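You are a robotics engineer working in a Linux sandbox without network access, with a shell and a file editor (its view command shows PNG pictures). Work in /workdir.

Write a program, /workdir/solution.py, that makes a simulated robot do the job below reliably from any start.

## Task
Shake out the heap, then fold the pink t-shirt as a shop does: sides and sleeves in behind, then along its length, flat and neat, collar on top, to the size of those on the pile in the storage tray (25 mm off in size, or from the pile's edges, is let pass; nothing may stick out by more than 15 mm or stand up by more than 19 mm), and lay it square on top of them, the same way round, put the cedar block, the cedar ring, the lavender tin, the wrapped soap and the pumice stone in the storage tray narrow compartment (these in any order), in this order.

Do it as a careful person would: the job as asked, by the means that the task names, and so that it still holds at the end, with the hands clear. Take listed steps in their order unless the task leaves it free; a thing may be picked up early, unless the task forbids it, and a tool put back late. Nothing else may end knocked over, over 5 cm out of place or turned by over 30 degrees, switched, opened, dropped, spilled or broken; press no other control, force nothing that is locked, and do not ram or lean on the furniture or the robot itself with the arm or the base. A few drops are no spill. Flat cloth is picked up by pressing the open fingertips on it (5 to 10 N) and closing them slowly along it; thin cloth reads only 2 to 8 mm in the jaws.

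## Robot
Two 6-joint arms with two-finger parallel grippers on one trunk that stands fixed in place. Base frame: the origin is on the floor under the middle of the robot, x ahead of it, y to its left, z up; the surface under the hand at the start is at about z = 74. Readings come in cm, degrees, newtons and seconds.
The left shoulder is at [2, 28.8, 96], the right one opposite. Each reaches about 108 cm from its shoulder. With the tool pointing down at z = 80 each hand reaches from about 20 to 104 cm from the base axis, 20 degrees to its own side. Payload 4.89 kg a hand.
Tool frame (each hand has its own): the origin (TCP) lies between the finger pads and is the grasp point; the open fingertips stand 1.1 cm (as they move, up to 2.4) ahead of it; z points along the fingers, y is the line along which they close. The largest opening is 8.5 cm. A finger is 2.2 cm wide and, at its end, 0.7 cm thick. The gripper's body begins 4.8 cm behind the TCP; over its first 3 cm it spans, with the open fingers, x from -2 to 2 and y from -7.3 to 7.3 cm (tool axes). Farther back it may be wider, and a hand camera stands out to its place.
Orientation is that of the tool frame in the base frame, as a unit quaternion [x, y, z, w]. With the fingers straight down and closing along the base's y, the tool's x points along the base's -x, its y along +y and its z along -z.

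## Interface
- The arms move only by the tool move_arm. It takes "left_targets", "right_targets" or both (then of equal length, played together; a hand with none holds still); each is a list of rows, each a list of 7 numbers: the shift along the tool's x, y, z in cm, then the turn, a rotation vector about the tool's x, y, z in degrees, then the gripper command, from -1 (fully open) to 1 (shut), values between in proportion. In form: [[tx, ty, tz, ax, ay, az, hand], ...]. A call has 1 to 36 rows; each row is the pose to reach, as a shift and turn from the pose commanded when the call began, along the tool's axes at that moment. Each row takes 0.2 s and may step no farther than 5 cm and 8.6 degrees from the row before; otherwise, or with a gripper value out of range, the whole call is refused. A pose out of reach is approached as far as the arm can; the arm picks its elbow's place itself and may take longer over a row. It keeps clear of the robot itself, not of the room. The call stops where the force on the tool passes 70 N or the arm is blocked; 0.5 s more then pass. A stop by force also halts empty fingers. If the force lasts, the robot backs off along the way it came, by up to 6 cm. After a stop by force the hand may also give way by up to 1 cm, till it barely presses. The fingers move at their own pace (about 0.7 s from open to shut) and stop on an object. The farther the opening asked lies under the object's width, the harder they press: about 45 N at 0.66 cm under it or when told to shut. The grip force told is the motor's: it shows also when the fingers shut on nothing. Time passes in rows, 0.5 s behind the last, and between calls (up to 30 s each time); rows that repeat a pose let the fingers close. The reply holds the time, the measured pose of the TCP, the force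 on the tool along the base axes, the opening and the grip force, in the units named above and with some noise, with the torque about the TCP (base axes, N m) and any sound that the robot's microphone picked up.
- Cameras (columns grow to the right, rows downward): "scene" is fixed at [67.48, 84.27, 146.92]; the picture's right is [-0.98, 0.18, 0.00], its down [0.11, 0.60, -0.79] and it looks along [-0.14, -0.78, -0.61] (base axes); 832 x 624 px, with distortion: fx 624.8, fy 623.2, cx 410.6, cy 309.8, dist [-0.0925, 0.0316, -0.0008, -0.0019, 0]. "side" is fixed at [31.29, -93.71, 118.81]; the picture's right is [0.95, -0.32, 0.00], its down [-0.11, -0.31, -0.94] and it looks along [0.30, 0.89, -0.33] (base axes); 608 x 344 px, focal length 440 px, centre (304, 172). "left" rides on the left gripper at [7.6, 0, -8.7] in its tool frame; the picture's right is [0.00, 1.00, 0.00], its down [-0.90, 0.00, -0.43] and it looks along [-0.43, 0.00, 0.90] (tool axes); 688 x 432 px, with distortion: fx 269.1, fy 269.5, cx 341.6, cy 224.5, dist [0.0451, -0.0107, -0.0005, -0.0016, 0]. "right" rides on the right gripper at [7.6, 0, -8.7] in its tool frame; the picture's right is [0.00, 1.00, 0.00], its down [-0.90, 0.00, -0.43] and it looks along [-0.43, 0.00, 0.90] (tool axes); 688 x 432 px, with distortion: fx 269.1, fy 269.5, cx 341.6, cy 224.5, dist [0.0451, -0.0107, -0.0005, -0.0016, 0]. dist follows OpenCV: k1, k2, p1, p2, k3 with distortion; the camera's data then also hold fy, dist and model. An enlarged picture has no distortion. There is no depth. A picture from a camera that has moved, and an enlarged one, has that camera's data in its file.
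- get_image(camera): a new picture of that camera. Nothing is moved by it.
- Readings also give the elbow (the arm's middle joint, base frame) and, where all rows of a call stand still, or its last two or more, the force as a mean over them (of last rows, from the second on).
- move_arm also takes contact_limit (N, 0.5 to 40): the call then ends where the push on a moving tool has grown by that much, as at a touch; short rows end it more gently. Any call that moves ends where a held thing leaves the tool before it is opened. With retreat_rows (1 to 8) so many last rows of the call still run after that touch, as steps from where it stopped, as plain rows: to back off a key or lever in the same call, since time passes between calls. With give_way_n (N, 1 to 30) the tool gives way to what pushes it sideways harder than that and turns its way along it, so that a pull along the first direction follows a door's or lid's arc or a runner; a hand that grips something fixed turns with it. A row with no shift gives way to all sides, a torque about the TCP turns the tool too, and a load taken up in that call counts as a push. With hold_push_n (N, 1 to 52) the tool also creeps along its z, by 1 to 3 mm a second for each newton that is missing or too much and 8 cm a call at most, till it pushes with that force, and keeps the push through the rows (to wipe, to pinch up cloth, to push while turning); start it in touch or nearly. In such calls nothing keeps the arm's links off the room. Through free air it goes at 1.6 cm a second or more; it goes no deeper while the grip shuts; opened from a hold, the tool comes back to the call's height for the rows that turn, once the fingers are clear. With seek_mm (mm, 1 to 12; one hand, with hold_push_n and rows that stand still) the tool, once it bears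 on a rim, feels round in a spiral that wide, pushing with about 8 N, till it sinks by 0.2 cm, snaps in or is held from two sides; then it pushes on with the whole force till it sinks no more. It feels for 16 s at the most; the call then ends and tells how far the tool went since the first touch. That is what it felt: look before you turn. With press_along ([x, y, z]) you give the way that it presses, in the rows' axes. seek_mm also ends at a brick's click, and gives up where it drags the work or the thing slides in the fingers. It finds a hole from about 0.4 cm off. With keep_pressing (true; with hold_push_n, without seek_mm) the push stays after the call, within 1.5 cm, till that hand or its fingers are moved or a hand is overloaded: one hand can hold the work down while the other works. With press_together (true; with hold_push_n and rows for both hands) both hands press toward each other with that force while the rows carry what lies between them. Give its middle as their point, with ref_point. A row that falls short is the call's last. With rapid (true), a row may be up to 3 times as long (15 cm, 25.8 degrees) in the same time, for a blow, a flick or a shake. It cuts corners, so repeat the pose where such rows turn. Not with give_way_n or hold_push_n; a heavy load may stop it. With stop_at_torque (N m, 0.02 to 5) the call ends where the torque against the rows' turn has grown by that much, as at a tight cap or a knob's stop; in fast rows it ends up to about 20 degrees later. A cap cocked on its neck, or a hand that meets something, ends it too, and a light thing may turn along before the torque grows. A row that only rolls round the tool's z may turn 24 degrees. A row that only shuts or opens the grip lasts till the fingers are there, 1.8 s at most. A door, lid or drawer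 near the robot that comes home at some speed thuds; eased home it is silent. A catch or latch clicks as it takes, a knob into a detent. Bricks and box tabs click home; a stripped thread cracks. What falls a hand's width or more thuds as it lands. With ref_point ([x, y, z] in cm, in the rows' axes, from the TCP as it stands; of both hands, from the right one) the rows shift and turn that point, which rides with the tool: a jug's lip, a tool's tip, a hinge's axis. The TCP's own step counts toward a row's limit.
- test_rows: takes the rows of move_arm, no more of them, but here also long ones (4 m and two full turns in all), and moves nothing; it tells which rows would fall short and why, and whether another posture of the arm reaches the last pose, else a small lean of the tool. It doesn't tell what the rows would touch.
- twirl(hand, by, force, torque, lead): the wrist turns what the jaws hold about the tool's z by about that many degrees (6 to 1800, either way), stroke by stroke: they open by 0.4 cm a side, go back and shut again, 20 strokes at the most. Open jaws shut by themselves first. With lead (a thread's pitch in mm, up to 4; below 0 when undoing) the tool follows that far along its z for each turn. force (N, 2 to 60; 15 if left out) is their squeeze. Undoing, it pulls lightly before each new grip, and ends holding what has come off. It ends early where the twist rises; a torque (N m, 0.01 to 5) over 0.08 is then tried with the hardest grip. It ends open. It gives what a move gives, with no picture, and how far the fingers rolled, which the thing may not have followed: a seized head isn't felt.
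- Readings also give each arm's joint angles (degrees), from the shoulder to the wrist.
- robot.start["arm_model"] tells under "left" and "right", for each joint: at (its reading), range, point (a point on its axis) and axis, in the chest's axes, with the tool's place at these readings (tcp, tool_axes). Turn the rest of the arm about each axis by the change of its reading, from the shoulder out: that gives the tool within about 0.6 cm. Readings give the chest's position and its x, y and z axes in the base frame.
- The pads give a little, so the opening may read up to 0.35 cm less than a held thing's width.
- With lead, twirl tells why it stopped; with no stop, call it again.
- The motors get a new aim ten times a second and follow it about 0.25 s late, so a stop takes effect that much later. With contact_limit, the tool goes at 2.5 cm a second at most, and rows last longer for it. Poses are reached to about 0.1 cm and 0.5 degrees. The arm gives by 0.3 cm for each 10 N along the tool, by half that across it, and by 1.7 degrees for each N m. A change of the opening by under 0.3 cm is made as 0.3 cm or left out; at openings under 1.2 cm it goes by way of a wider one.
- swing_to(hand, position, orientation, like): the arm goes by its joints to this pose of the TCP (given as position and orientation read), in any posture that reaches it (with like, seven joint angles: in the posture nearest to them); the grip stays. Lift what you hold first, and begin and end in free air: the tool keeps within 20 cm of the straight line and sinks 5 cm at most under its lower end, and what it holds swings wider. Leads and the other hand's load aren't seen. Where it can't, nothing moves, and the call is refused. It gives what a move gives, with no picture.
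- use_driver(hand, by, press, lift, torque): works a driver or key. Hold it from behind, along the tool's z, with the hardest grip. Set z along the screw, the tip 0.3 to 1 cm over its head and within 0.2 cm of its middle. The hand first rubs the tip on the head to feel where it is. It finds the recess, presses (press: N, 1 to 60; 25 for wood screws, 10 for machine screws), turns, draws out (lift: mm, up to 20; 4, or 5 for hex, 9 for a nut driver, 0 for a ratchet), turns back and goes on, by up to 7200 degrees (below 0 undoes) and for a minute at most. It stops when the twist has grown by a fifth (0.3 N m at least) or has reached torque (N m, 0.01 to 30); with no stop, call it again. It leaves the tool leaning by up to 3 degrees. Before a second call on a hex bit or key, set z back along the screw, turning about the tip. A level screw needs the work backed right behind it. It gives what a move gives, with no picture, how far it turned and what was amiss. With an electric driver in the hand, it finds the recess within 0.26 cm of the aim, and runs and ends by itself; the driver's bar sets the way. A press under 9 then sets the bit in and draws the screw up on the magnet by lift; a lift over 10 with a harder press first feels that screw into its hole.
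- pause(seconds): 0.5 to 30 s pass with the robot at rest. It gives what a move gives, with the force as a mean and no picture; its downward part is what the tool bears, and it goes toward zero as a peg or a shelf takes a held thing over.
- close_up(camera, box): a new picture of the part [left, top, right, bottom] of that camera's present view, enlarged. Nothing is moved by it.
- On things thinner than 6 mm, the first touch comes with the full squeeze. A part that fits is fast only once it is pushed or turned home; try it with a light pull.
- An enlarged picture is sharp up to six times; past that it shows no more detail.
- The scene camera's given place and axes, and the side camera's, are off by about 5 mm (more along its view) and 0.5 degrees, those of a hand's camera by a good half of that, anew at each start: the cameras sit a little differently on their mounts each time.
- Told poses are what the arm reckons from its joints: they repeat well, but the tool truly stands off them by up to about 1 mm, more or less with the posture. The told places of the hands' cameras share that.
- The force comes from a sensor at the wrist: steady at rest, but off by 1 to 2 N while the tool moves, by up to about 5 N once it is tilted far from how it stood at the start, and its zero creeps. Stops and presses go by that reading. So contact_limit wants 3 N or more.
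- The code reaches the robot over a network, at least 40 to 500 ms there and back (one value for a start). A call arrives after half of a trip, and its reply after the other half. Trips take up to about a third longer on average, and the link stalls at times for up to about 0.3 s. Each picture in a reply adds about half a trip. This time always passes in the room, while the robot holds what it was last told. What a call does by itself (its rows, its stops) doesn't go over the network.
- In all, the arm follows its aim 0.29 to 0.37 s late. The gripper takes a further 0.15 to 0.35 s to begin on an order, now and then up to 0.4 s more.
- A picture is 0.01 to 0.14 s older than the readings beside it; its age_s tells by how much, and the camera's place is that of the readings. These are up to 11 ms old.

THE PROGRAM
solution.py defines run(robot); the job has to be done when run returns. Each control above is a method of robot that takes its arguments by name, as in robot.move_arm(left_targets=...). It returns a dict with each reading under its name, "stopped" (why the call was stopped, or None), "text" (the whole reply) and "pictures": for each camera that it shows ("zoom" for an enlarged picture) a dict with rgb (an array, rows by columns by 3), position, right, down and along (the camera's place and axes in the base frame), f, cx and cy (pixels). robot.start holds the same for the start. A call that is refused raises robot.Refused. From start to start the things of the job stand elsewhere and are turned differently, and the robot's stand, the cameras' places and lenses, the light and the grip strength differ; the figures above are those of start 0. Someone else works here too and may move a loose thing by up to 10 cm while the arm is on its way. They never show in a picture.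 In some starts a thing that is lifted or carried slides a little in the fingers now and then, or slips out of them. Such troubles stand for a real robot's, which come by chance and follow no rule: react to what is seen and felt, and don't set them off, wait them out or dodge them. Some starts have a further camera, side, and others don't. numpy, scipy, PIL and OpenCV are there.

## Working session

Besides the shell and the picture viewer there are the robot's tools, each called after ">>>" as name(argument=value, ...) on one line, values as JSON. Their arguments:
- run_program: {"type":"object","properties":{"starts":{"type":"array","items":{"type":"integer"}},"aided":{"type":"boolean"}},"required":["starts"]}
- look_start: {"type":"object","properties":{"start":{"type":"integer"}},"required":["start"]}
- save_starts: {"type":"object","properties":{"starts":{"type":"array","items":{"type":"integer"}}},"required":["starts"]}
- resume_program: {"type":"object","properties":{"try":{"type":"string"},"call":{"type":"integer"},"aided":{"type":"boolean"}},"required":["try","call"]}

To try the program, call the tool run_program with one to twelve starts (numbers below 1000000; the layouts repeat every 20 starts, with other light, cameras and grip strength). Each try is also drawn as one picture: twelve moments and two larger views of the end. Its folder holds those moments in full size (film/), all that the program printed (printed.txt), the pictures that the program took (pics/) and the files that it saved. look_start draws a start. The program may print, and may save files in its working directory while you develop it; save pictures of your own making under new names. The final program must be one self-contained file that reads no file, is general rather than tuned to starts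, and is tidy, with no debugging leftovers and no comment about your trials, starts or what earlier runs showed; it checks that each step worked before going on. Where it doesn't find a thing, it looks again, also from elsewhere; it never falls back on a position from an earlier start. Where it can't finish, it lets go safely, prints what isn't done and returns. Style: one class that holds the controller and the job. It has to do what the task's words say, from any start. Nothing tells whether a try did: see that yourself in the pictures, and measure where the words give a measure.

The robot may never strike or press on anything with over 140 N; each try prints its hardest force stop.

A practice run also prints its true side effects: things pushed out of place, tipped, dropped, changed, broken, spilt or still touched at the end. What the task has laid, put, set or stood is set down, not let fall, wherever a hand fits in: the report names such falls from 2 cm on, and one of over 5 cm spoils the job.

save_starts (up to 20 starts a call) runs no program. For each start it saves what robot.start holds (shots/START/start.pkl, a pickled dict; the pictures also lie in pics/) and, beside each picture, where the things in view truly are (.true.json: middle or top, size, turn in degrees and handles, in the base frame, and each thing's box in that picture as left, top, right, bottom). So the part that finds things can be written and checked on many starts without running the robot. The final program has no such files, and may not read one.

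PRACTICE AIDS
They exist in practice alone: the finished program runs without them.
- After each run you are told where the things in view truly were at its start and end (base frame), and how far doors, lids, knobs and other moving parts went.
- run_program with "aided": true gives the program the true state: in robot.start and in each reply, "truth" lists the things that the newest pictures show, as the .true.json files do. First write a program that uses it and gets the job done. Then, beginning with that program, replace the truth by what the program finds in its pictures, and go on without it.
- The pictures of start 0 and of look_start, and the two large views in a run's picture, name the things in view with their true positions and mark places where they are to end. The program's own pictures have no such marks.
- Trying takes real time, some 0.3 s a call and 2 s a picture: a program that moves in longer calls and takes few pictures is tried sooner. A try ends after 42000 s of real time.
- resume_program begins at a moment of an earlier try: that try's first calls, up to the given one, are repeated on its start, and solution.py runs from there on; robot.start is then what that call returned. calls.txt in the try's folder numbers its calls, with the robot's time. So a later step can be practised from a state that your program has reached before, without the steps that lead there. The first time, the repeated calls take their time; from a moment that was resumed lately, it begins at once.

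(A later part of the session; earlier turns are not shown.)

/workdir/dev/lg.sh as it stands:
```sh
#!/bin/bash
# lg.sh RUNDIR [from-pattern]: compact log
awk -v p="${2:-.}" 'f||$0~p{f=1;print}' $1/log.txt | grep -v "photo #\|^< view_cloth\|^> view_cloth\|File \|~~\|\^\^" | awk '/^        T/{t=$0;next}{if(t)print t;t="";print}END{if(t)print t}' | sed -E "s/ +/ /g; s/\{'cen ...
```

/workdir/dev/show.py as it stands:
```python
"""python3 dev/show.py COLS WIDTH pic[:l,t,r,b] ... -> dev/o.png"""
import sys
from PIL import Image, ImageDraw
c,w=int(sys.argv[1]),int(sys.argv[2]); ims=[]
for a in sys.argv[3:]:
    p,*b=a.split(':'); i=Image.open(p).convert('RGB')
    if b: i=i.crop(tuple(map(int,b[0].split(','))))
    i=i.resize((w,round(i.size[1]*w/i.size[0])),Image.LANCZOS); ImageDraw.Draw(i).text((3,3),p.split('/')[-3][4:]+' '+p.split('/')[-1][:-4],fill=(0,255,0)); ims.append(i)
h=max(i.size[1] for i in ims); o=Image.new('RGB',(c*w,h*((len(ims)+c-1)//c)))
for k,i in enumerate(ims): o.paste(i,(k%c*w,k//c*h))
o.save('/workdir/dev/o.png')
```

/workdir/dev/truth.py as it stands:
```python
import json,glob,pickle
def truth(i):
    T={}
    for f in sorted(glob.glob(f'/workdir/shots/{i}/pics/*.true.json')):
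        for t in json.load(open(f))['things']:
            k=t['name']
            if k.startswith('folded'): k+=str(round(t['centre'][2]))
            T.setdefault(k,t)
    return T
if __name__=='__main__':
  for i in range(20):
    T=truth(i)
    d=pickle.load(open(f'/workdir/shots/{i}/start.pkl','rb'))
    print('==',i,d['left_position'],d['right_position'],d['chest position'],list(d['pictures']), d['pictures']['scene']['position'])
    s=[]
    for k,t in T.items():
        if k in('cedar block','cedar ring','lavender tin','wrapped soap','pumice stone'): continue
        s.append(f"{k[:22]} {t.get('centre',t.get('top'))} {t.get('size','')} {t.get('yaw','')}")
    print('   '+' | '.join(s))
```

View /workdir/dev/o.png

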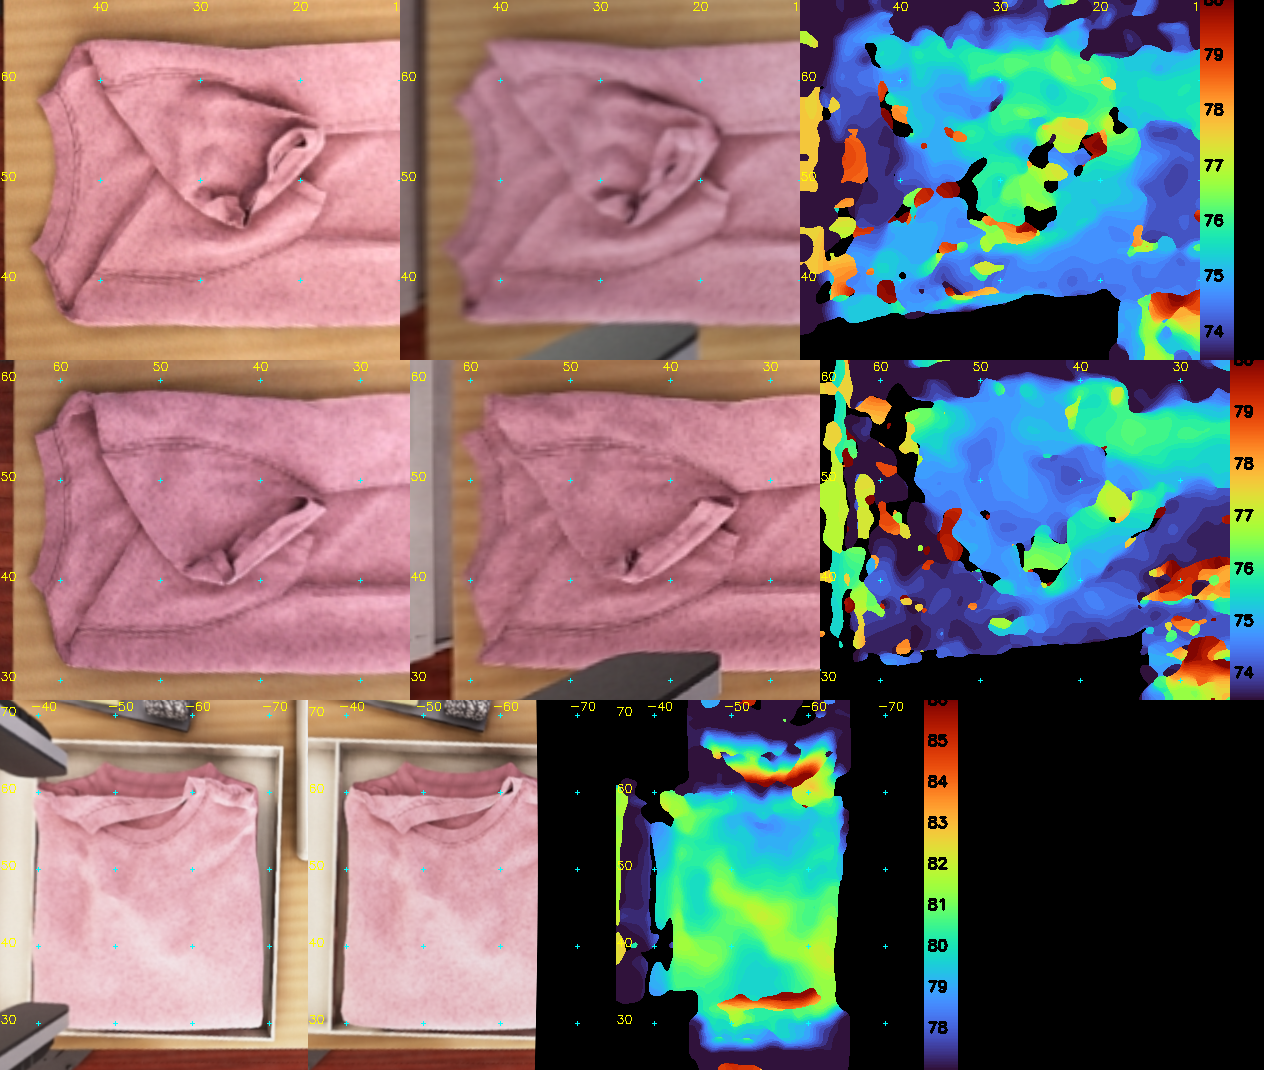

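```bash
cd /workdir; dev/lg.sh runs/015_start42 "> stow" | grep -v "^ T\|> spot_thing" | cut -c1-200 | head -90
```

```text
> stow (cedar block -14.8 False) 
 11566s c390.2 #208 n6 | r [83.5 -37.6 99.7 90.0 0.0 -9.4] F[-1.1 0.0 0.5] w8.52 g0 
< spot_thing ([80.1 -32.9 109.5] 74.8) 
 11574s c392.5 #210 n4 | r [80.2 -27.3 85.6 90.0 0.0 -9.4] F[-0.7 -0.6 0.0] w8.52 g0 
< spot_thing ([80.1 -32.8 109.5] 74.8) 
> carry_thing (cedar block [80.1 -32.8 109.5] 74.8 -14.8 False) 
 11582s c394.8 #212 n6 | r [80.1 -32.8 79.7 19.2 -0.1 0.1] F[-0.2 0.3 0.2] w7.84 g0 
 11593s c397.6 #213 n10 {contact_limit:8} stopped in row 10 (right hand): the force on the tool changed by as mu | r [80.2 -32.9 75.8 19.6 0.5 -0.6] e1.1 F[-1.3 0.3 2.9] w7.84 g1 
putting the cedar block away: the arm was stopped (stopped in row 10 (right hand): the force on the tool changed by as much as was asked; the commanded pose now lies on the rows line, as far along as 
 11601s c400.2 #214 n7 | r [80.2 -32.8 83.7 19.6 0.2 -0.1] F[-0.7 -0.2 0.2] w8.52 g0 
< stow False 
> stow (wrapped soap -6.6 False) 
 11607s c402.1 #215 n6 | r [83.7 -37.5 99.7 90.2 -0.4 -9.5] F[-0.8 0.1 0.1] w8.52 g0 
< spot_thing ([82.8 -42.5 109.5] 74.8) 
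 11613s c404.0 #217 n3 | r [82.8 -36.9 85.7 90.1 0.3 -9.8] F[-1.1 0.0 0.7] w8.52 g0 
< spot_thing ([82.8 -42.4 109.5] 74.8) 
> carry_thing (wrapped soap [82.8 -42.4 109.5] 74.8 -6.6 False) 
 11622s c406.2 #219 n6 | r [82.7 -42.3 79.6 19.1 -0.2 0.2] F[-1.1 0.3 0.6] w8.13 g0 
 11628s c409.0 #220 n10 {contact_limit:8} | r [82.8 -42.4 74.7 19.6 0.2 0.0] F[-0.5 -0.2 0.5] w8.13 g0 
 11637s c411.6 #221 n3 | r [82.8 -42.4 74.7 19.6 0.2 0.0] F[-0.3 -0.3 0.6] w6.21 g19 
 11657s c416.1 #222 n25 stopped in row 20 (right hand): the held thing left the tool; the comm | r [61.9 -30.7 78.7 91.0 0.1 -0.2] e15.7 F[-0.8 0.4 -0.4] w5.76 g0 
 11663s c418.3 #223 n7 | r [46.2 -30.8 78.7 91.0 0.1 -0.2] F[0.2 0.9 -0.2] w5.76 g0 
putting the wrapped soap away: it has slipped out of the fingers
 11670s c420.9 #224 n7 | r [46.1 -30.8 86.7 91.0 0.1 -0.2] F[-0.5 -0.4 -0.8] w6.77 g0 
< stow False 
> stow (pumice stone 1.6 False) 
 11675s c423.0 #225 n7 | r [83.6 -37.8 99.6 89.8 -0.1 -9.2] F[-1.6 -0.1 0.7] w8.52 g0 
< spot_thing ([85.4 -52.0 106.5] 74.8) 
 11682s c425.2 #227 n4 | r [85.4 -46.3 85.7 90.1 0.0 -9.4] F[-1.1 0.2 -0.6] w8.52 g0 
< spot_thing ([85.4 -52.1 108.0] 74.8) 
> carry_thing (pumice stone [85.4 -52.1 108.0] 74.8 1.6 False) 
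 11689s c427.4 #229 n6 | r [85.5 -52.1 79.7 17.8 -0.1 -0.0] F[-0.2 0.7 -0.2] w8.01 g0 
 11696s c430.2 #230 n10 {contact_limit:8} | r [85.4 -52.0 74.8 17.9 -0.1 -0.0] F[-0.5 0.1 0.5] w8.01 g0 
 11706s c432.8 #231 n3 | r [85.4 -52.1 74.8 18.4 -0.1 -0.0] F[-0.6 -0.2 0.2] w6.0 g19 
 11746s c438.1 #232 n23 | r [54.5 -30.5 78.6 90.6 0.1 -0.1] F[0.3 -0.4 -0.2] w6.0 g19 
 11759s c442.1 #233 n15 {contact_limit:5} stopped in row 15 (right hand): the force on the tool changed by as mu | r [54.4 -30.7 74.5 90.6 0.2 -0.1] F[-0.6 -0.2 0.8] w6.0 g19 
 11767s c444.4 #234 n6 | r [54.4 -30.7 81.7 91.1 -0.1 0.1] F[-0.4 0.5 -0.2] w6.72 g0 
 11770s c445.8 #235 n3 | r [54.3 -25.1 87.7 90.2 -0.1 -9.6] F[-0.8 0.2 0.3] w8.52 g0 
< spot_thing ([54.5 -31.0 -1.5] 74.0) 
< stow True 
> stow (cedar ring 8.8 False) 
 11778s c448.0 #237 n6 | r [83.5 -37.8 99.7 89.7 -0.0 -9.2] F[-0.7 0.1 -0.1] w8.52 g0 
< spot_thing ([90.6 -45.4 0.0] 74.8) 
 11784s c449.6 #239 n3 | r [90.6 -39.8 85.7 90.1 0.1 -9.5] F[0.1 -0.2 0.7] w8.52 g0 
< spot_thing ([90.6 -45.5 0.0] 74.8) 
> carry_thing (cedar ring [90.6 -45.5 0.0] 74.8 8.8 False) 
 11790s c451.4 #241 n3 | r [90.6 -45.5 80.1 91.0 0.3 -0.2] F[-0.2 0.1 0.4] w6.12 g0 
 11798s c454.1 #242 n10 {contact_limit:8} | r [90.5 -45.5 75.1 91.0 -0.4 0.1] F[-0.7 -0.2 0.3] w6.12 g0 
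 11808s c456.8 #243 n3 | r [90.5 -45.5 75.1 90.5 -0.2 0.1] F[-0.6 -0.5 0.8] w4.35 g20 
 11826s c460.7 #244 n16 | r [61.5 -30.7 79.1 91.0 -0.2 -0.0] F[-0.7 0.0 -0.5] w4.35 g19 
 11837s c463.0 #245 n15 {contact_limit:5} stopped in row 8 (right hand): the force on the tool changed by as muc | r [61.7 -30.6 76.4 91.0 -0.2 -0.0] e1.8 F[0.0 -0.5 1.4] w4.35 g19 
 11846s c464.9 #246 n5 | r [61.6 -30.6 82.1 91.0 0.2 0.0] F[-0.1 -0.3 -0.3] w4.96 g0 
 11852s c466.8 #247 n2 | r [61.6 -24.9 87.7 90.0 0.2 -9.4] F[-0.1 -0.2 0.6] w8.52 g0 
< spot_thing ([61.8 -30.7 0.0] 74.0) 
< stow True 
> stow (lavender tin 15.4 False) 
 11858s c468.7 #249 n5 | r [83.5 -37.6 99.6 89.9 -0.2 -9.7] F[-1.2 0.1 0.8] w8.52 g0 
< spot_thing ([87.8 -35.9 0.0] 74.8) 
 11866s c470.5 #251 n4 | r [87.9 -30.2 85.7 89.9 0.1 -9.7] F[-0.3 0.0 0.9] w8.52 g0 
< spot_thing ([88.1 -35.8 0.0] 74.8) 
> carry_thing (lavender tin [88.1 -35.8 0.0] 74.8 15.4 False) 
 11873s c472.1 #253 n3 | r [88.1 -35.8 80.0 90.8 -0.1 0.2] F[-0.7 0.0 0.5] w6.65 g0 
 11884s c475.0 #254 n11 {contact_limit:8} stopped in row 11 (right hand): the force on the tool changed by as mu | r [88.1 -35.8 76.2 90.8 -0.2 0.1] e1.2 F[-0.5 0.1 2.1] w6.65 g1 
putting the lavender tin away: the arm was stopped (stopped in row 11 (right hand): the force on the tool changed by as much as was asked; the commanded pose now lies on the rows line, as far along as
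 11893s c477.5 #255 n7 | r [88.0 -35.8 84.2 90.8 -0.1 0.1] F[-0.6 0.1 0.1] w7.63 g0 
< stow False 
> stow (cedar block -14.8 False) 
 11897s c479.1 #256 n4 | r [83.5 -37.6 99.7 90.2 0.3 -9.7] F[-0.3 -0.4 0.1] w8.52 g0 
< spot_thing ([82.7 -34.8 112.5] 74.8) 
 11904s c481.3 #258 n4 | r [82.6 -29.1 85.7 89.8 -0.3 -9.2] F[-1.0 0.0 0.8] w8.52 g0 
< spot_thing ([82.7 -34.6 112.5] 74.8) 
> carry_thing (cedar block [82.7 -34.6 112.5] 74.8 -14.8 False) 
 11913s c483.5 #260 n6 | r [82.7 -34.6 79.8 22.7 -0.1 -0.1] F[-0.9 0.5 0.1] w8.01 g0 
 11922s c486.5 #261 n11 {contact_limit:8} | r [82.7 -34.6 74.7 22.7 -0.1 -0.1] F[-0.7 -0.3 0.5] w8.01 g0 
 11931s c488.9 #262 n3 | r [82.7 -34.6 74.7 22.3 -0.1 -0.1] F[-0.8 -0.1 0.9] w6.0 g19 
 11955s c495.1 #263 n27 | r [38.0 -31.1 78.5 91.0 0.2 0.2] F[0.1 -0.3 -0.6] w6.0 g19 
 11971s c499.2 #264 n15 {contact_limit:5} stopped in row 15 (right hand): the force on the tool changed by as mu | r [38.0 -30.9 74.4 91.0 0.1 0.2] F[-0.3 0.0 0.2] w6.0 g19 
 11979s c501.5 #265 n6 | r [37.9 -30.9 81.7 91.0 0.2 -0.5] F[-0.6 0.3 0.0] w6.72 g0 
 11982s c502.9 #266 n3 | r [38.1 -25.4 87.7 89.9 -0.0 -9.6] F[-0.1 -0.6 -0.5] w8.52 g0 
< spot_thing ([38.0 -31.3 3.0] 74.0) 
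< stow True 
> stow (wrapped soap -6.6 False) 
 11990s c505.5 #268 n8 | r [83.6 -37.7 99.4 89.8 -0.1 -9.2] F[-0.6 0.3 0.1] w8.52 g0 
< spot_thing ([67.7 -31.1 6.0] 74.0) 
 11999s c507.9 #270 n5 | r [67.6 -25.5 85.8 89.8 0.1 -9.2] F[-0.7 0.3 0.7] w8.52 g0 
< spot_thing ([67.5 -31.0 6.0] 74.0) 
< stow True 
> stow (lavender tin 15.4 False) 
 12006s c510.1 #272 n5 | r [83.6 -37.5 99.7 90.2 -0.2 -10.0] F[-0.4 0.2 0.2] w8.52 g0 
< spot_thing ([88.1 -35.8 0.0] 74.8) 
```

```bash
cd /workdir; P=runs/015_start42/pics; python3 dev/show.py 4 470 $P/225_right.png $P/227_right.png $P/229_right.png $P/234_right.png $P/236_right.png $P/245_right.png $P/247_right.png $P/258_right.png $P/260_right.png $P/269_right.png $P/273_right.png $P/278_right.png $P/281_right.png $P/289_right.png $P/298_right.png $P/306_right.png
```

```text
(no output)
```

View /workdir/dev/o.png

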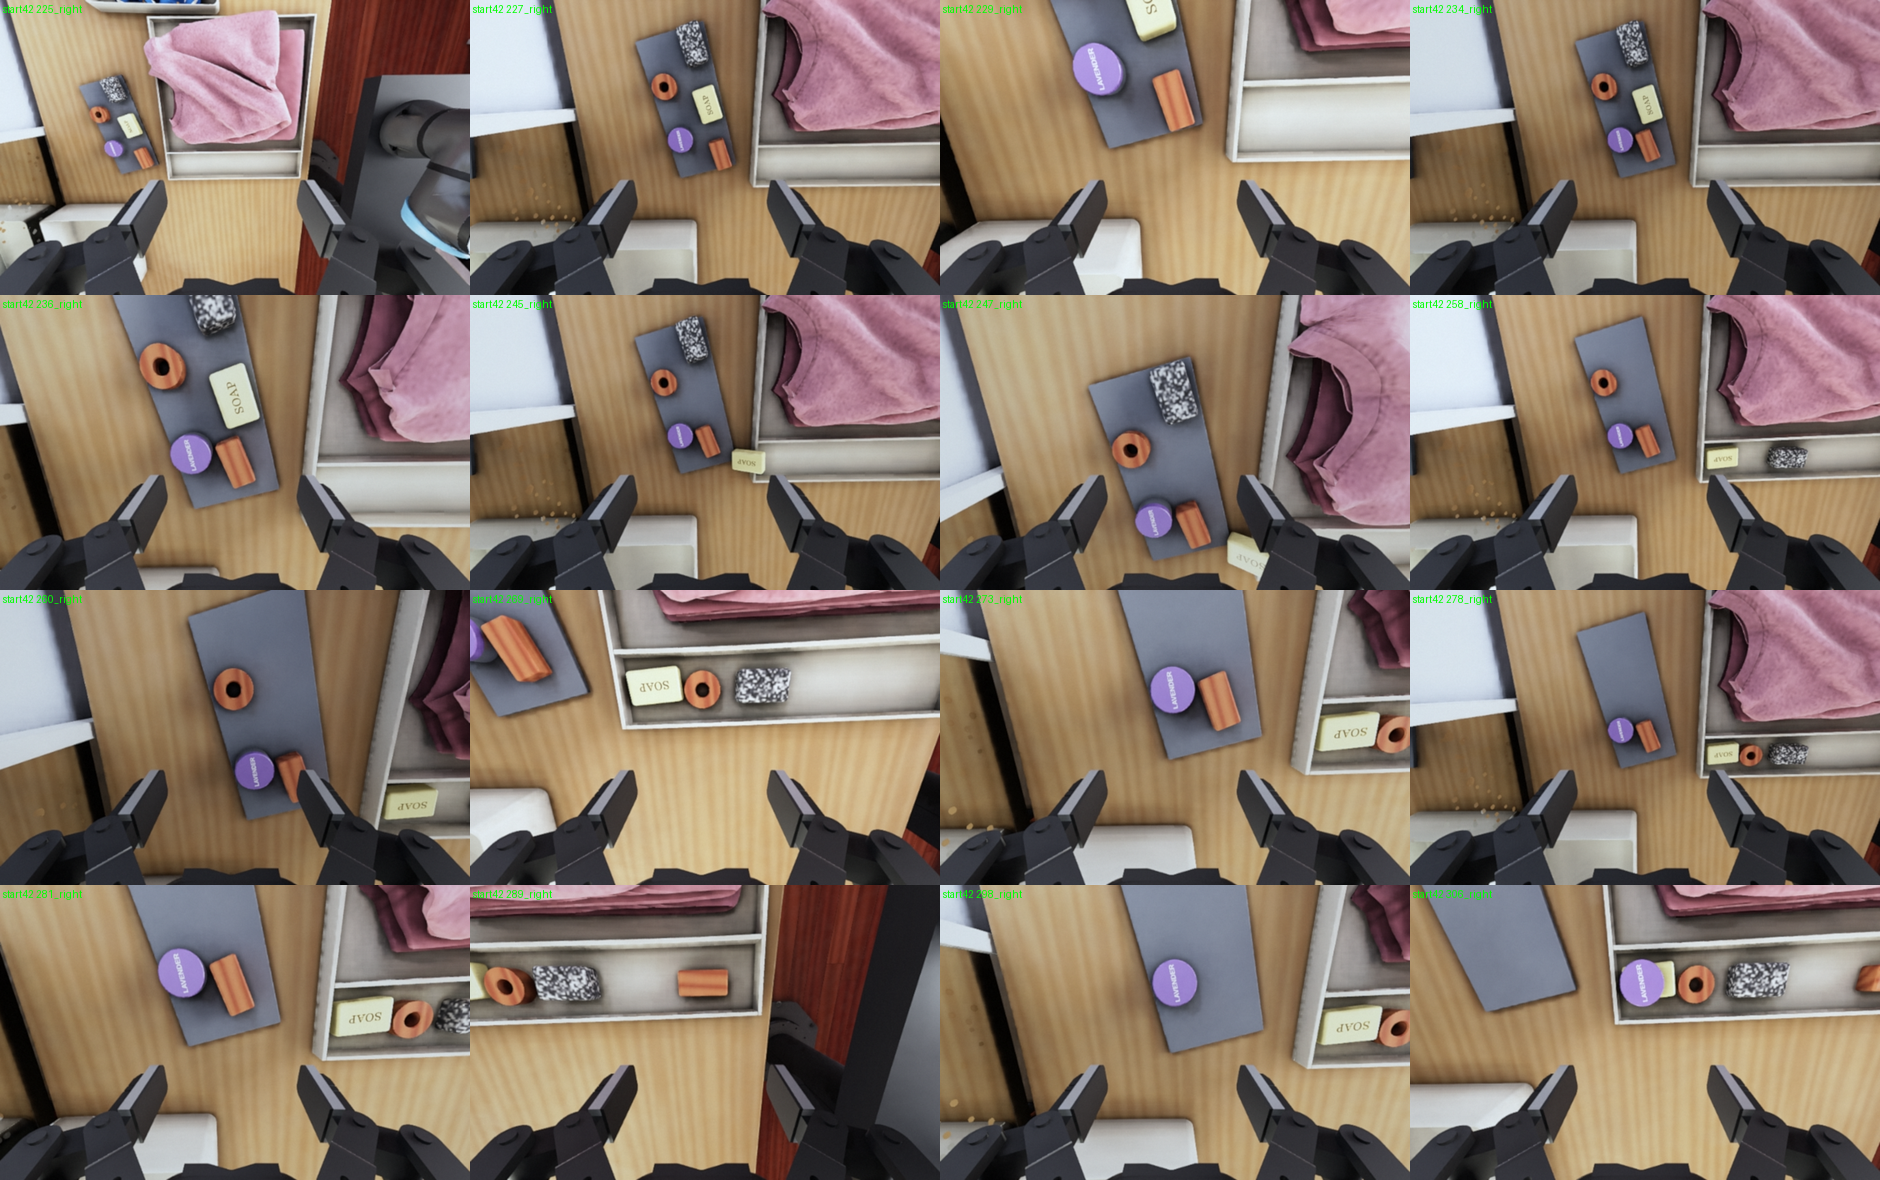

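```bash
cd /workdir; for s in 42 49 55 56 59; do echo == $s; dev/lg.sh runs/015_start$s "> shake_by_shoulders" | awk '/> fold_first/{exit}{print}' | grep -A5 "> lay_flat" | grep -v "^ T" | cut -c1-210; grep "< stretch" runs/015_start$s/log.txt | tr '\n' ' '; done; cat dev/mock.py | head -150
```

```text
== 42
> lay_flat () {left_yaw:0.000}
 6328s c185.1 #94 n19 | l [81.6 39.2 142.0 0.0 37.1 5.2] F[-0.1 0.7 -1.9] w0.27 g10 | r [81.6 -17.0 141.5 89.9 42.7 6.7] e0.5 F[-0.6 0.7 -2.2] w0.41 g6 
> stretch (8) 
 6447s c187.5 #96 n8 {contact_limit:3.5} stopped in row 8 (left hand): the force on the tool changed by as much | l [81.6 42.1 141.9 -0.1 37.1 5.1] e1.1 F[0.6 -1.8 -1.5] w0.27 g10 | r [81.6 -19.8 141.5 89.9 42.
--
> lay_flat () 
 7322s c218.4 #108 n19 | l [81.7 39.3 141.5 -90.1 36.7 5.2] e0.5 F[0.7 -0.2 -1.6] w0.44 g5 | r [81.6 -17.1 141.6 89.7 43.1 6.8] e0.5 F[-0.6 0.6 -1.9] w0.53 g6 
> stretch (8) 
 7398s c220.8 #110 n8 {contact_limit:3.5} stopped in row 8 (left hand): the force on the tool changed by as much | l [81.8 42.1 141.5 -90.1 36.8 5.1] e1.3 F[0.7 -1.7 -2.1] w0.44 g4 | r [81.5 -19.7 141.6 89.9 43
< stretch 74.8  < stretch 60.9  < stretch 60.8  == 49
> lay_flat () {left_yaw:0.000}
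 7022s c193.0 #94 n19 | l [81.9 50.8 142.0 0.4 37.3 11.4] F[-4.1 -2.4 -2.2] w0.32 g32 | r [81.8 -5.3 141.6 89.9 47.4 14.1] e0.5 F[-1.0 0.1 -2.8] w0.4 g10 
> stretch (8) 
 7103s c195.2 #96 n8 {contact_limit:3.5} stopped in row 6 (left hand): the force on the tool changed by as much | l [81.9 52.7 142.1 0.2 37.3 11.3] e2.0 F[-4.2 -4.6 -2.1] w0.36 g32 | r [81.7 -7.2 141.5 89.9 47.
--
> lay_flat () 
 7896s c227.5 #108 n19 | l [82.2 51.0 141.6 -89.7 37.1 11.0] e0.5 F[-4.0 -2.6 -1.8] w0.36 g32 | r [81.9 -5.2 141.6 90.4 47.4 14.4] F[-1.4 0.3 -3.4] w0.4 g7 
> stretch (8) 
 7940s c230.0 #110 n9 {contact_limit:3.5} stopped in row 7 (right hand): the force on the tool changed by as muc | l [82.2 53.1 141.6 -89.9 37.1 10.8] e1.9 F[-4.5 -4.8 -2.0] w0.36 g32 | r [81.9 -7.3 141.5 90.4 
--
> lay_flat () 
Traceback (most recent call last):
< stretch 74.5  < stretch 58.9  < stretch 59.4  == 55
> lay_flat () {left_yaw:0.000}
 6519s c177.1 #94 n20 | l [81.7 54.2 142.0 -0.1 36.6 12.2] F[-1.8 -11.8 -0.5] w0.32 g42 | r [81.3 -0.9 141.5 90.5 49.5 17.9] e0.8 F[1.0 11.1 0.1] w0.35 g43 
> stretch (8) 
 6576s c178.6 #96 n8 {contact_limit:3.5} stopped in row 3 (right hand): the force on the tool changed by as muc | l [81.8 54.3 142.1 -0.1 36.7 11.8] e3.9 F[-2.0 -12.3 -0.3] w0.32 g43 | r [81.3 -1.2 141.6 90.6 4
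< stretch 75.0  < stretch 54.5  == 56
> lay_flat () {left_yaw:0.000}
 7393s c217.5 #94 n19 | l [77.2 54.8 142.0 -0.1 30.7 11.9] F[2.2 1.2 -0.5] w0.23 g39 | r [76.7 -1.0 141.6 90.2 43.5 16.1] e0.5 F[0.4 2.5 -4.1] w0.43 g10 
> stretch (8) 
 7480s c220.5 #96 n8 {contact_limit:3.5} stopped in row 8 (left hand): the force on the tool changed by as much | l [77.2 57.6 142.0 -0.2 30.7 11.7] e1.2 F[2.2 -1.6 -0.1] w0.23 g40 | r [76.7 -3.7 141.5 90.2 43.
< stretch 74.8  < stretch 60.2  == 59
> lay_flat () {left_yaw:0.000}
 6775s c185.7 #94 n20 | l [76.1 37.0 142.1 0.2 29.9 3.4] e0.5 F[0.9 -7.9 -0.7] w0.56 g38 | r [76.2 -18.1 141.8 90.3 34.0 5.2] e0.6 F[0.5 8.2 0.4] w0.43 g39 
> stretch (8) 
 6842s c187.6 #96 n8 {contact_limit:3.5} stopped in row 4 (right hand): the force on the tool changed by as muc | l [76.1 37.5 142.1 0.1 29.8 2.8] e3.5 F[1.7 -9.3 0.0] w0.56 g39 | r [76.2 -18.5 141.8 90.5 34.0 
< stretch 75.1  < stretch 54.9  import sys,pickle,os,numpy as np,cv2
from scipy.spatial.transform import Rotation as Rot
from scipy.spatial import Delaunay
from scipy.sparse import csr_matrix,csgraph
sys.path.insert(0,'/workdir/dev')
from kin import ik,gap
from truth import truth
from vis import project
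HALF=[(23.5,0),(23.8,39.7),(28.8,38.3),(36,50.3),(28.4,57.3),(21,61.4),(9.3,65.1),(7.5,66.7),(4,65.4),(0,65.1)]
TABLE=[(23,55),(18,60),(28,50),(28,60),(28,50),(23,55),(28,60),(23,45),(28,50),(28,60),(23,55),(23,60),(28,50),(23,50),(23,65),(28,65),(23,65),(23,55),(28,60),(23,45)]
class Cloth:
    def __init__(s,c,rng):
        O=np.array(HALF+[(-x,y) for x,y in HALF[-2::-1]],float); P=[]
        for a,b in zip(O,np.roll(O,-1,0)):
            n=max(1,round(np.linalg.norm(b-a)/3)); P+=[a+(b-a)*i/n for i in range(n)]
        Of=O.astype('f4')
        P+=[(x+1.5*(j%2),y) for j,y in enumerate(np.arange(0,75,2.6)) for x in np.arange(-45,45,3) if cv2.pointPolygonTest(Of,(float(x+1.5*(j%2)),float(y)),True)>1.6]
        s.uv=U=np.array(P,float); T=Delaunay(U).simplices
        s.T=T=np.array([t for t in T if cv2.pointPolygonTest(Of,tuple(map(float,U[t].mean(0))),True)>.2])
        E={}
        for t in T:
            for i in range(3): E.setdefault(tuple(sorted((t[i],t[(i+1)%3]))),[]).append(t[(i+2)%3])
        e=np.array(list(E)); bnd=np.array([v for v in E.values() if len(v)==2]); s.E=np.vstack([e,bnd]); s.k=np.r_[np.ones(len(e)),np.full(len(bnd),.02)]
        s.L=np.linalg.norm(U[s.E[:,0]]-U[s.E[:,1]],axis=1); n=len(U); m=len(s.E)
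        s.A=csr_matrix((np.r_[np.ones(m),-np.ones(m)],(np.r_[np.arange(m),np.arange(m)],s.E.T.ravel())),(m,n)); s.At=s.A.T.tocsr()
        D=np.linalg.norm(U[:,None]-U[None],axis=2); s.G=csgraph.shortest_path(csr_matrix(np.where(D<8,D,0)))
        s.own=[np.argmin(np.linalg.norm(U-q,axis=1)) for q in[(-24,0),(24,0),(-HALF[3][0],HALF[3][1]),HALF[3],HALF[-1]]]
        X=U-U.mean(0)
        for i in range(7):
            a=rng.uniform(0,6.3); d=np.array([np.cos(a),np.sin(a)]); t=X@d; k=np.quantile(t,.65); X=X-2*np.maximum(t-k,0)[:,None]*d
        s.x=np.c_[X-X.mean(0)+c[:2],74.3+rng.uniform(0,2,n)]; s.v=np.zeros((n,3)); s.pin={}; s.lay=rng.uniform(0,.05,n)
    def step(s,poses,dt,box):
        if not s.pin and np.abs(s.v).max()<1: return
        s.v[:,2]-=981*dt; s.v*=1-2.0*dt; y=s.x+s.v*dt
        tg=[(i,poses[h][0]+o@poses[h][1].T) for h,(i,o) in s.pin.items()]
        for i,t in tg:
            d=y-t[0]; r=np.linalg.norm(d,axis=1)+1e-9; y-=d*(np.maximum(r-s.G[i[0]]-1,0)/r)[:,None]
        on=(s.x[:,0]>box[0])&(s.x[:,1]<box[1])&(s.x[:,2]>73)
        for it in range(10):
            d=s.A@y; r=np.sqrt((d*d).sum(1))+1e-9; y-=s.At@(d*(s.k*(1-s.L/r)*.25)[:,None])
            for i,t in tg: y[i]=t
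        pen=np.where(on,np.maximum(np.where((np.abs(y[:,:2]-s.pile)<[18,14]).all(1),78.6,74.3)-y[:,2],0),0); y[:,2]+=pen
        m=y[:,:2]-s.x[:,:2]; r=np.linalg.norm(m,axis=1)+1e-9; y[:,:2]-=m*np.minimum(1,.8*pen/r)[:,None]
        s.v=(y-s.x)/dt; s.x=y
def rect(c,size,yaw,z):
    a=np.radians(yaw); u=np.array([np.cos(a),np.sin(a)]); v=np.array([-u[1],u[0]])
    return np.array([[*(np.array(c[:2])+u*i*size[0]/2+v*j*size[1]/2),z] for i,j in((1,1),(1,-1),(-1,-1),(-1,1))])
class Robot:
    class Refused(Exception): pass
    def __init__(s,i,seed=0,out='/tmp/mock'):
        s.mock=True
        s.d=pickle.load(open(f'/workdir/shots/{i}/start.pkl','rb')); s.T=truth(i); s.t=0; s.out=out; os.makedirs(out,exist_ok=True); s.n=0
        s.P={h:(np.array(s.d[h+'_position']),Rot.from_quat(s.d[h+'_orientation']).as_matrix()) for h in('left','right')}; s.g={'left':-1,'right':-1}
        c=np.array(s.T['pink t-shirt']['centre']); s.c=Cloth(c,np.random.default_rng(seed+i))
        s.x0,s.y1=TABLE[i]; s.c.pile=np.array(s.T['folded pink t-shirt77']['centre'][:2]); t=s.T.get('clothes tub',dict(centre=[s.x0+40,s.y1-20],yaw=0)); s.tub=np.array([*t['centre'][:2],t['yaw']],float); s.tubhold=None
        s.start=dict(s.d); s.start['mock']=True; s.start['truth']=s.truth(); s.warn=set(); s.frames=[]
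    def truth(s):
        t=dict(s.T['pink t-shirt']); x=s.c.x; t.update(centre=x.mean(0).round(1).tolist(),own_corners=x[s.c.own[:4]].round(1).tolist(),neck=x[s.c.own[4]].round(1).tolist(),top_z=round(x[:,2].max(),1))
        return [t]+[v for k,v in s.T.items() if k!='pink t-shirt']
    def read(s,stopped=None):
        r={'clock':s.t,'stopped':stopped,'text':'','pictures':{},'truth':s.truth()}
        F={h:np.zeros(3) for h in s.P}
        if len(s.c.pin)==2:
            d=s.P['left'][0]-s.P['right'][0]; n=np.linalg.norm(d); f=max(0,n-s.c.G[np.ix_(s.c.pin['left'][0],s.c.pin['right'][0])].min())*1.5
            F['left']=-d/n*f; F['right']=d/n*f
        for h,(p,R) in s.P.items():
            q=ik(h,p,R)[0]
            r.update({h+'_position':p.round(2).tolist(),h+'_orientation':Rot.from_matrix(R).as_quat().tolist(),h+'_wrist_force':F[h].round(1).tolist(),h+'_torque':[0,0,0],h+'_gripper_width':round(max((1-s.g[h])*4.25,.5*(h in s.c.pin or (h=='left' and bool(s.tubhold)))),2),h+'_grip_force':40*(s.g[h]>.9),h+'_joint angles':[0]*7 if q is None else [*q[:2],0,*q[2:]]})
        return r
    def move_arm(s,left_targets=None,right_targets=None,rapid=False,hold_push_n=None,contact_limit=None,**kw):
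        tr={h:np.array(v,float) for h,v in(('left',left_targets),('right',right_targets)) if v is not None}; s.n+=1
        N={len(v) for v in tr.values()}; assert len(N)==1; N=N.pop(); assert 1<=N<=36
        P0=dict(s.P); k=3 if rapid else 1; seq={}
        for h,v in tr.items():
            assert v.shape[1]==7 and np.isfinite(v).all() and abs(v[:,6]).max()<=1
            w=np.vstack([np.zeros(7),v]); Rs=Rot.from_rotvec(w[:,3:6],degrees=True)
            assert np.linalg.norm(np.diff(w[:,:3],axis=0),axis=1).max()<=5*k,'step'
            assert np.degrees((Rs[:-1].inv()*Rs[1:]).magnitude()).max()<=8.6*k,'turn'
            seq[h]=[(P0[h][0]+P0[h][1]@a[:3],P0[h][1]@r) for a,r in zip(w,Rs.as_matrix())]
            if hold_push_n: seq[h]=[(p+R[:,2]*max(0,p[2]+2.5*R[2,2]-74),R) for p,R in seq[h]]
        for i in range(N+2):
            j=min(i,N-1)
            for f in np.arange(1,21)/20:
                if i<N:
                    for h in tr: s.P[h]=(seq[h][j][0]*(1-f)+seq[h][j+1][0]*f,seq[h][j+1][1])
                s.c.step(s.P,.01,(s.x0,s.y1))
            for h in tr:
                g=tr[h][j,6]
                if g>.9>=s.g[h]:
                    o=(s.c.x-s.P[h][0])@s.P[h][1]; d=np.linalg.norm(o-[0,0,2],axis=1); idx=np.argsort(d)[:max(2,(d<2.0).sum())]
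                    if not hold_push_n and h=='left' and 9<np.linalg.norm(s.P[h][0][:2]-s.tub[:2])<13.5 and s.P[h][0][2]<83:
                        s.tubhold=(s.P[h][0].copy(),s.P[h][1].copy(),s.tub.copy())
                    elif d[idx[0]]<3.5 or (s.P[h][0][2]<90 and np.hypot(*o[idx[0],:2])<3.5 and not hold_push_n): s.c.pin[h]=(idx,o[idx]*[1,0,0]+[0,0,1.5])
                if g<.7:
                    s.c.pin.pop(h,None)
                    if h=='left': s.tubhold=None
                if s.tubhold and h=='left':
                    p0,R0,t0=s.tubhold; dR=s.P[h][1]@R0.T; a=np.arctan2(dR[1,0],dR[0,0]); v=t0[:2]-p0[:2]
                    s.tub=np.array([*(s.P[h][0][:2]+[v[0]*np.cos(a)-v[1]*np.sin(a),v[0]*np.sin(a)+v[1]*np.cos(a)]),t0[2]+np.degrees(a)])
                s.g[h]=g
            if contact_limit and len(s.c.pin)==2 and np.linalg.norm(s.read()['left_wrist_force'])>contact_limit: s.t+=i*.2+.5; return s.read('contact')
            S={h:ik(h,*s.P[h]) for h in s.P}
            w=[f'{h} {S[h][2]} at {s.P[h][0].round()}' for h in S if S[h][2]]
            if all(v[1] is not None for v in S.values()):
                g=gap(S['left'][1],S['right'][1])
                if g<3: w.append(f'arms gap {g:.1f}')
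                for h in S:
                    if S[h][1][:,0].max()>s.x0+77: w.append(f'{h} wall')
            for x in w:
                key=(s.n,x[:9])
                if key not in s.warn: s.warn.add(key); print(f'   !! call {s.n} row {i}:',x)
        s.t+=N*.2+.5+4*bool(hold_push_n)
        s.frames.append(s.render(dict(position=np.array([0,25,190.]),right=np.array([0,-1.,0]),down=np.array([-.866,0,-.5]),along=np.array([.5,0,-.866]),f=200,cx=160,cy=130),(240,320),True))
        return s.read()
    def face_up(s):
        X=s.c.x[s.c.T]; U=s.c.uv[s.c.T]; n=np.cross(X[:,1]-X[:,0],X[:,2]-X[:,0])[:,2]; a=U[:,1]-U[:,0]; b=U[:,2]-U[:,0]; m=a[:,0]*b[:,1]-a[:,1]*b[:,0]
        return (n*m).sum()>0
    def pause(s,seconds):
        for i in range(int(seconds*100)): s.c.step(s.P,.01,(s.x0,s.y1))
        s.t+=seconds; return s.read()
    def render(s,c,shape,arms=False):
        im=np.full((*shape,3),(190,185,205),'u1'); T=s.T
        def poly(Q,col,fine=8):
            Q=np.vstack([np.linspace(a,b,fine,endpoint=False) for a,b in zip(Q,np.roll(Q,-1,0))]); u,v=project(c,Q); k=u>-9e3
            if k.sum()>2: cv2.fillPoly(im,[(np.c_[u,v][k]*16).astype('i4')],col,shift=4)
        poly(rect((s.x0+40,s.y1-70),(80,140),0,74),(190,150,105),60)
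        t=T['storage tray']; poly(rect(t['centre'],t['size'],t['yaw'],77),(200,195,188))
        t=T['folded pink t-shirt77']; poly(rect(t['centre'],t['size'],t['yaw'],78.4),(185,115,132))
        for z in np.arange(74,83.1,.5): poly(rect(s.tub,(23.2,29),s.tub[2],z),(205,200,190))
        u,v=project(c,s.c.x); Q=np.c_[u,v][s.c.T]; X=s.c.x[s.c.T]; n=np.cross(X[:,1]-X[:,0],X[:,2]-X[:,0]); n/=np.linalg.norm(n,axis=1)[:,None]+1e-9
        for i in np.argsort(-np.linalg.norm(X.mean(1)-c['position'],axis=1)):
            if Q[i].min()>-9e3:
                k=(.7+.3*abs(n[i,2]))*(1 if n[i]@c['along']<0 else .88); cv2.fillConvexPoly(im,(Q[i]*16).astype('i4'),(200*k,130*k,148*k),shift=4)
        if arms:
            for h in s.P:
                p=ik(h,*s.P[h])[1]
                if p is not None: u,v=project(c,p); cv2.polylines(im,[np.c_[u,v].astype('i4')],False,(0,0,0),2)
            cv2.putText(im,f'{s.n} {s.t:.0f}s',(3,14),0,.5,(0,0,0),1)
        return im
    def cam(s,camera):
        c=dict(s.d['pictures'][camera])
        if camera in s.P:
            p,R=s.P[camera]; c.update(position=p+R@[7.6,0,-8.7],right=R[:,1],down=R@[-.9027,0,-.4303],along=R@[-.4303,0,.9027])
        return c
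    def get_image(s,camera):
        c=s.cam(camera); c['rgb']=s.render(c,c['rgb'].shape[:2]); s.t+=.2
        if camera in s.P:
            cv2.fillPoly(c['rgb'],[np.array([[0,380],[150,330],[215,270],[240,272],[235,330],[190,432],[0,432]]),np.array([[688,380],[535,330],[470,270],[442,272],[447,330],[495,432],[688,432]])],(30,30,30))
        cv2.imwrite(f'{s.out}/{s.n:03}_{camera}.png',c['rgb'][:,:,::-1]); return {'pictures':{camera:c},'stopped':None}
    def close_up(s,camera,box):
```

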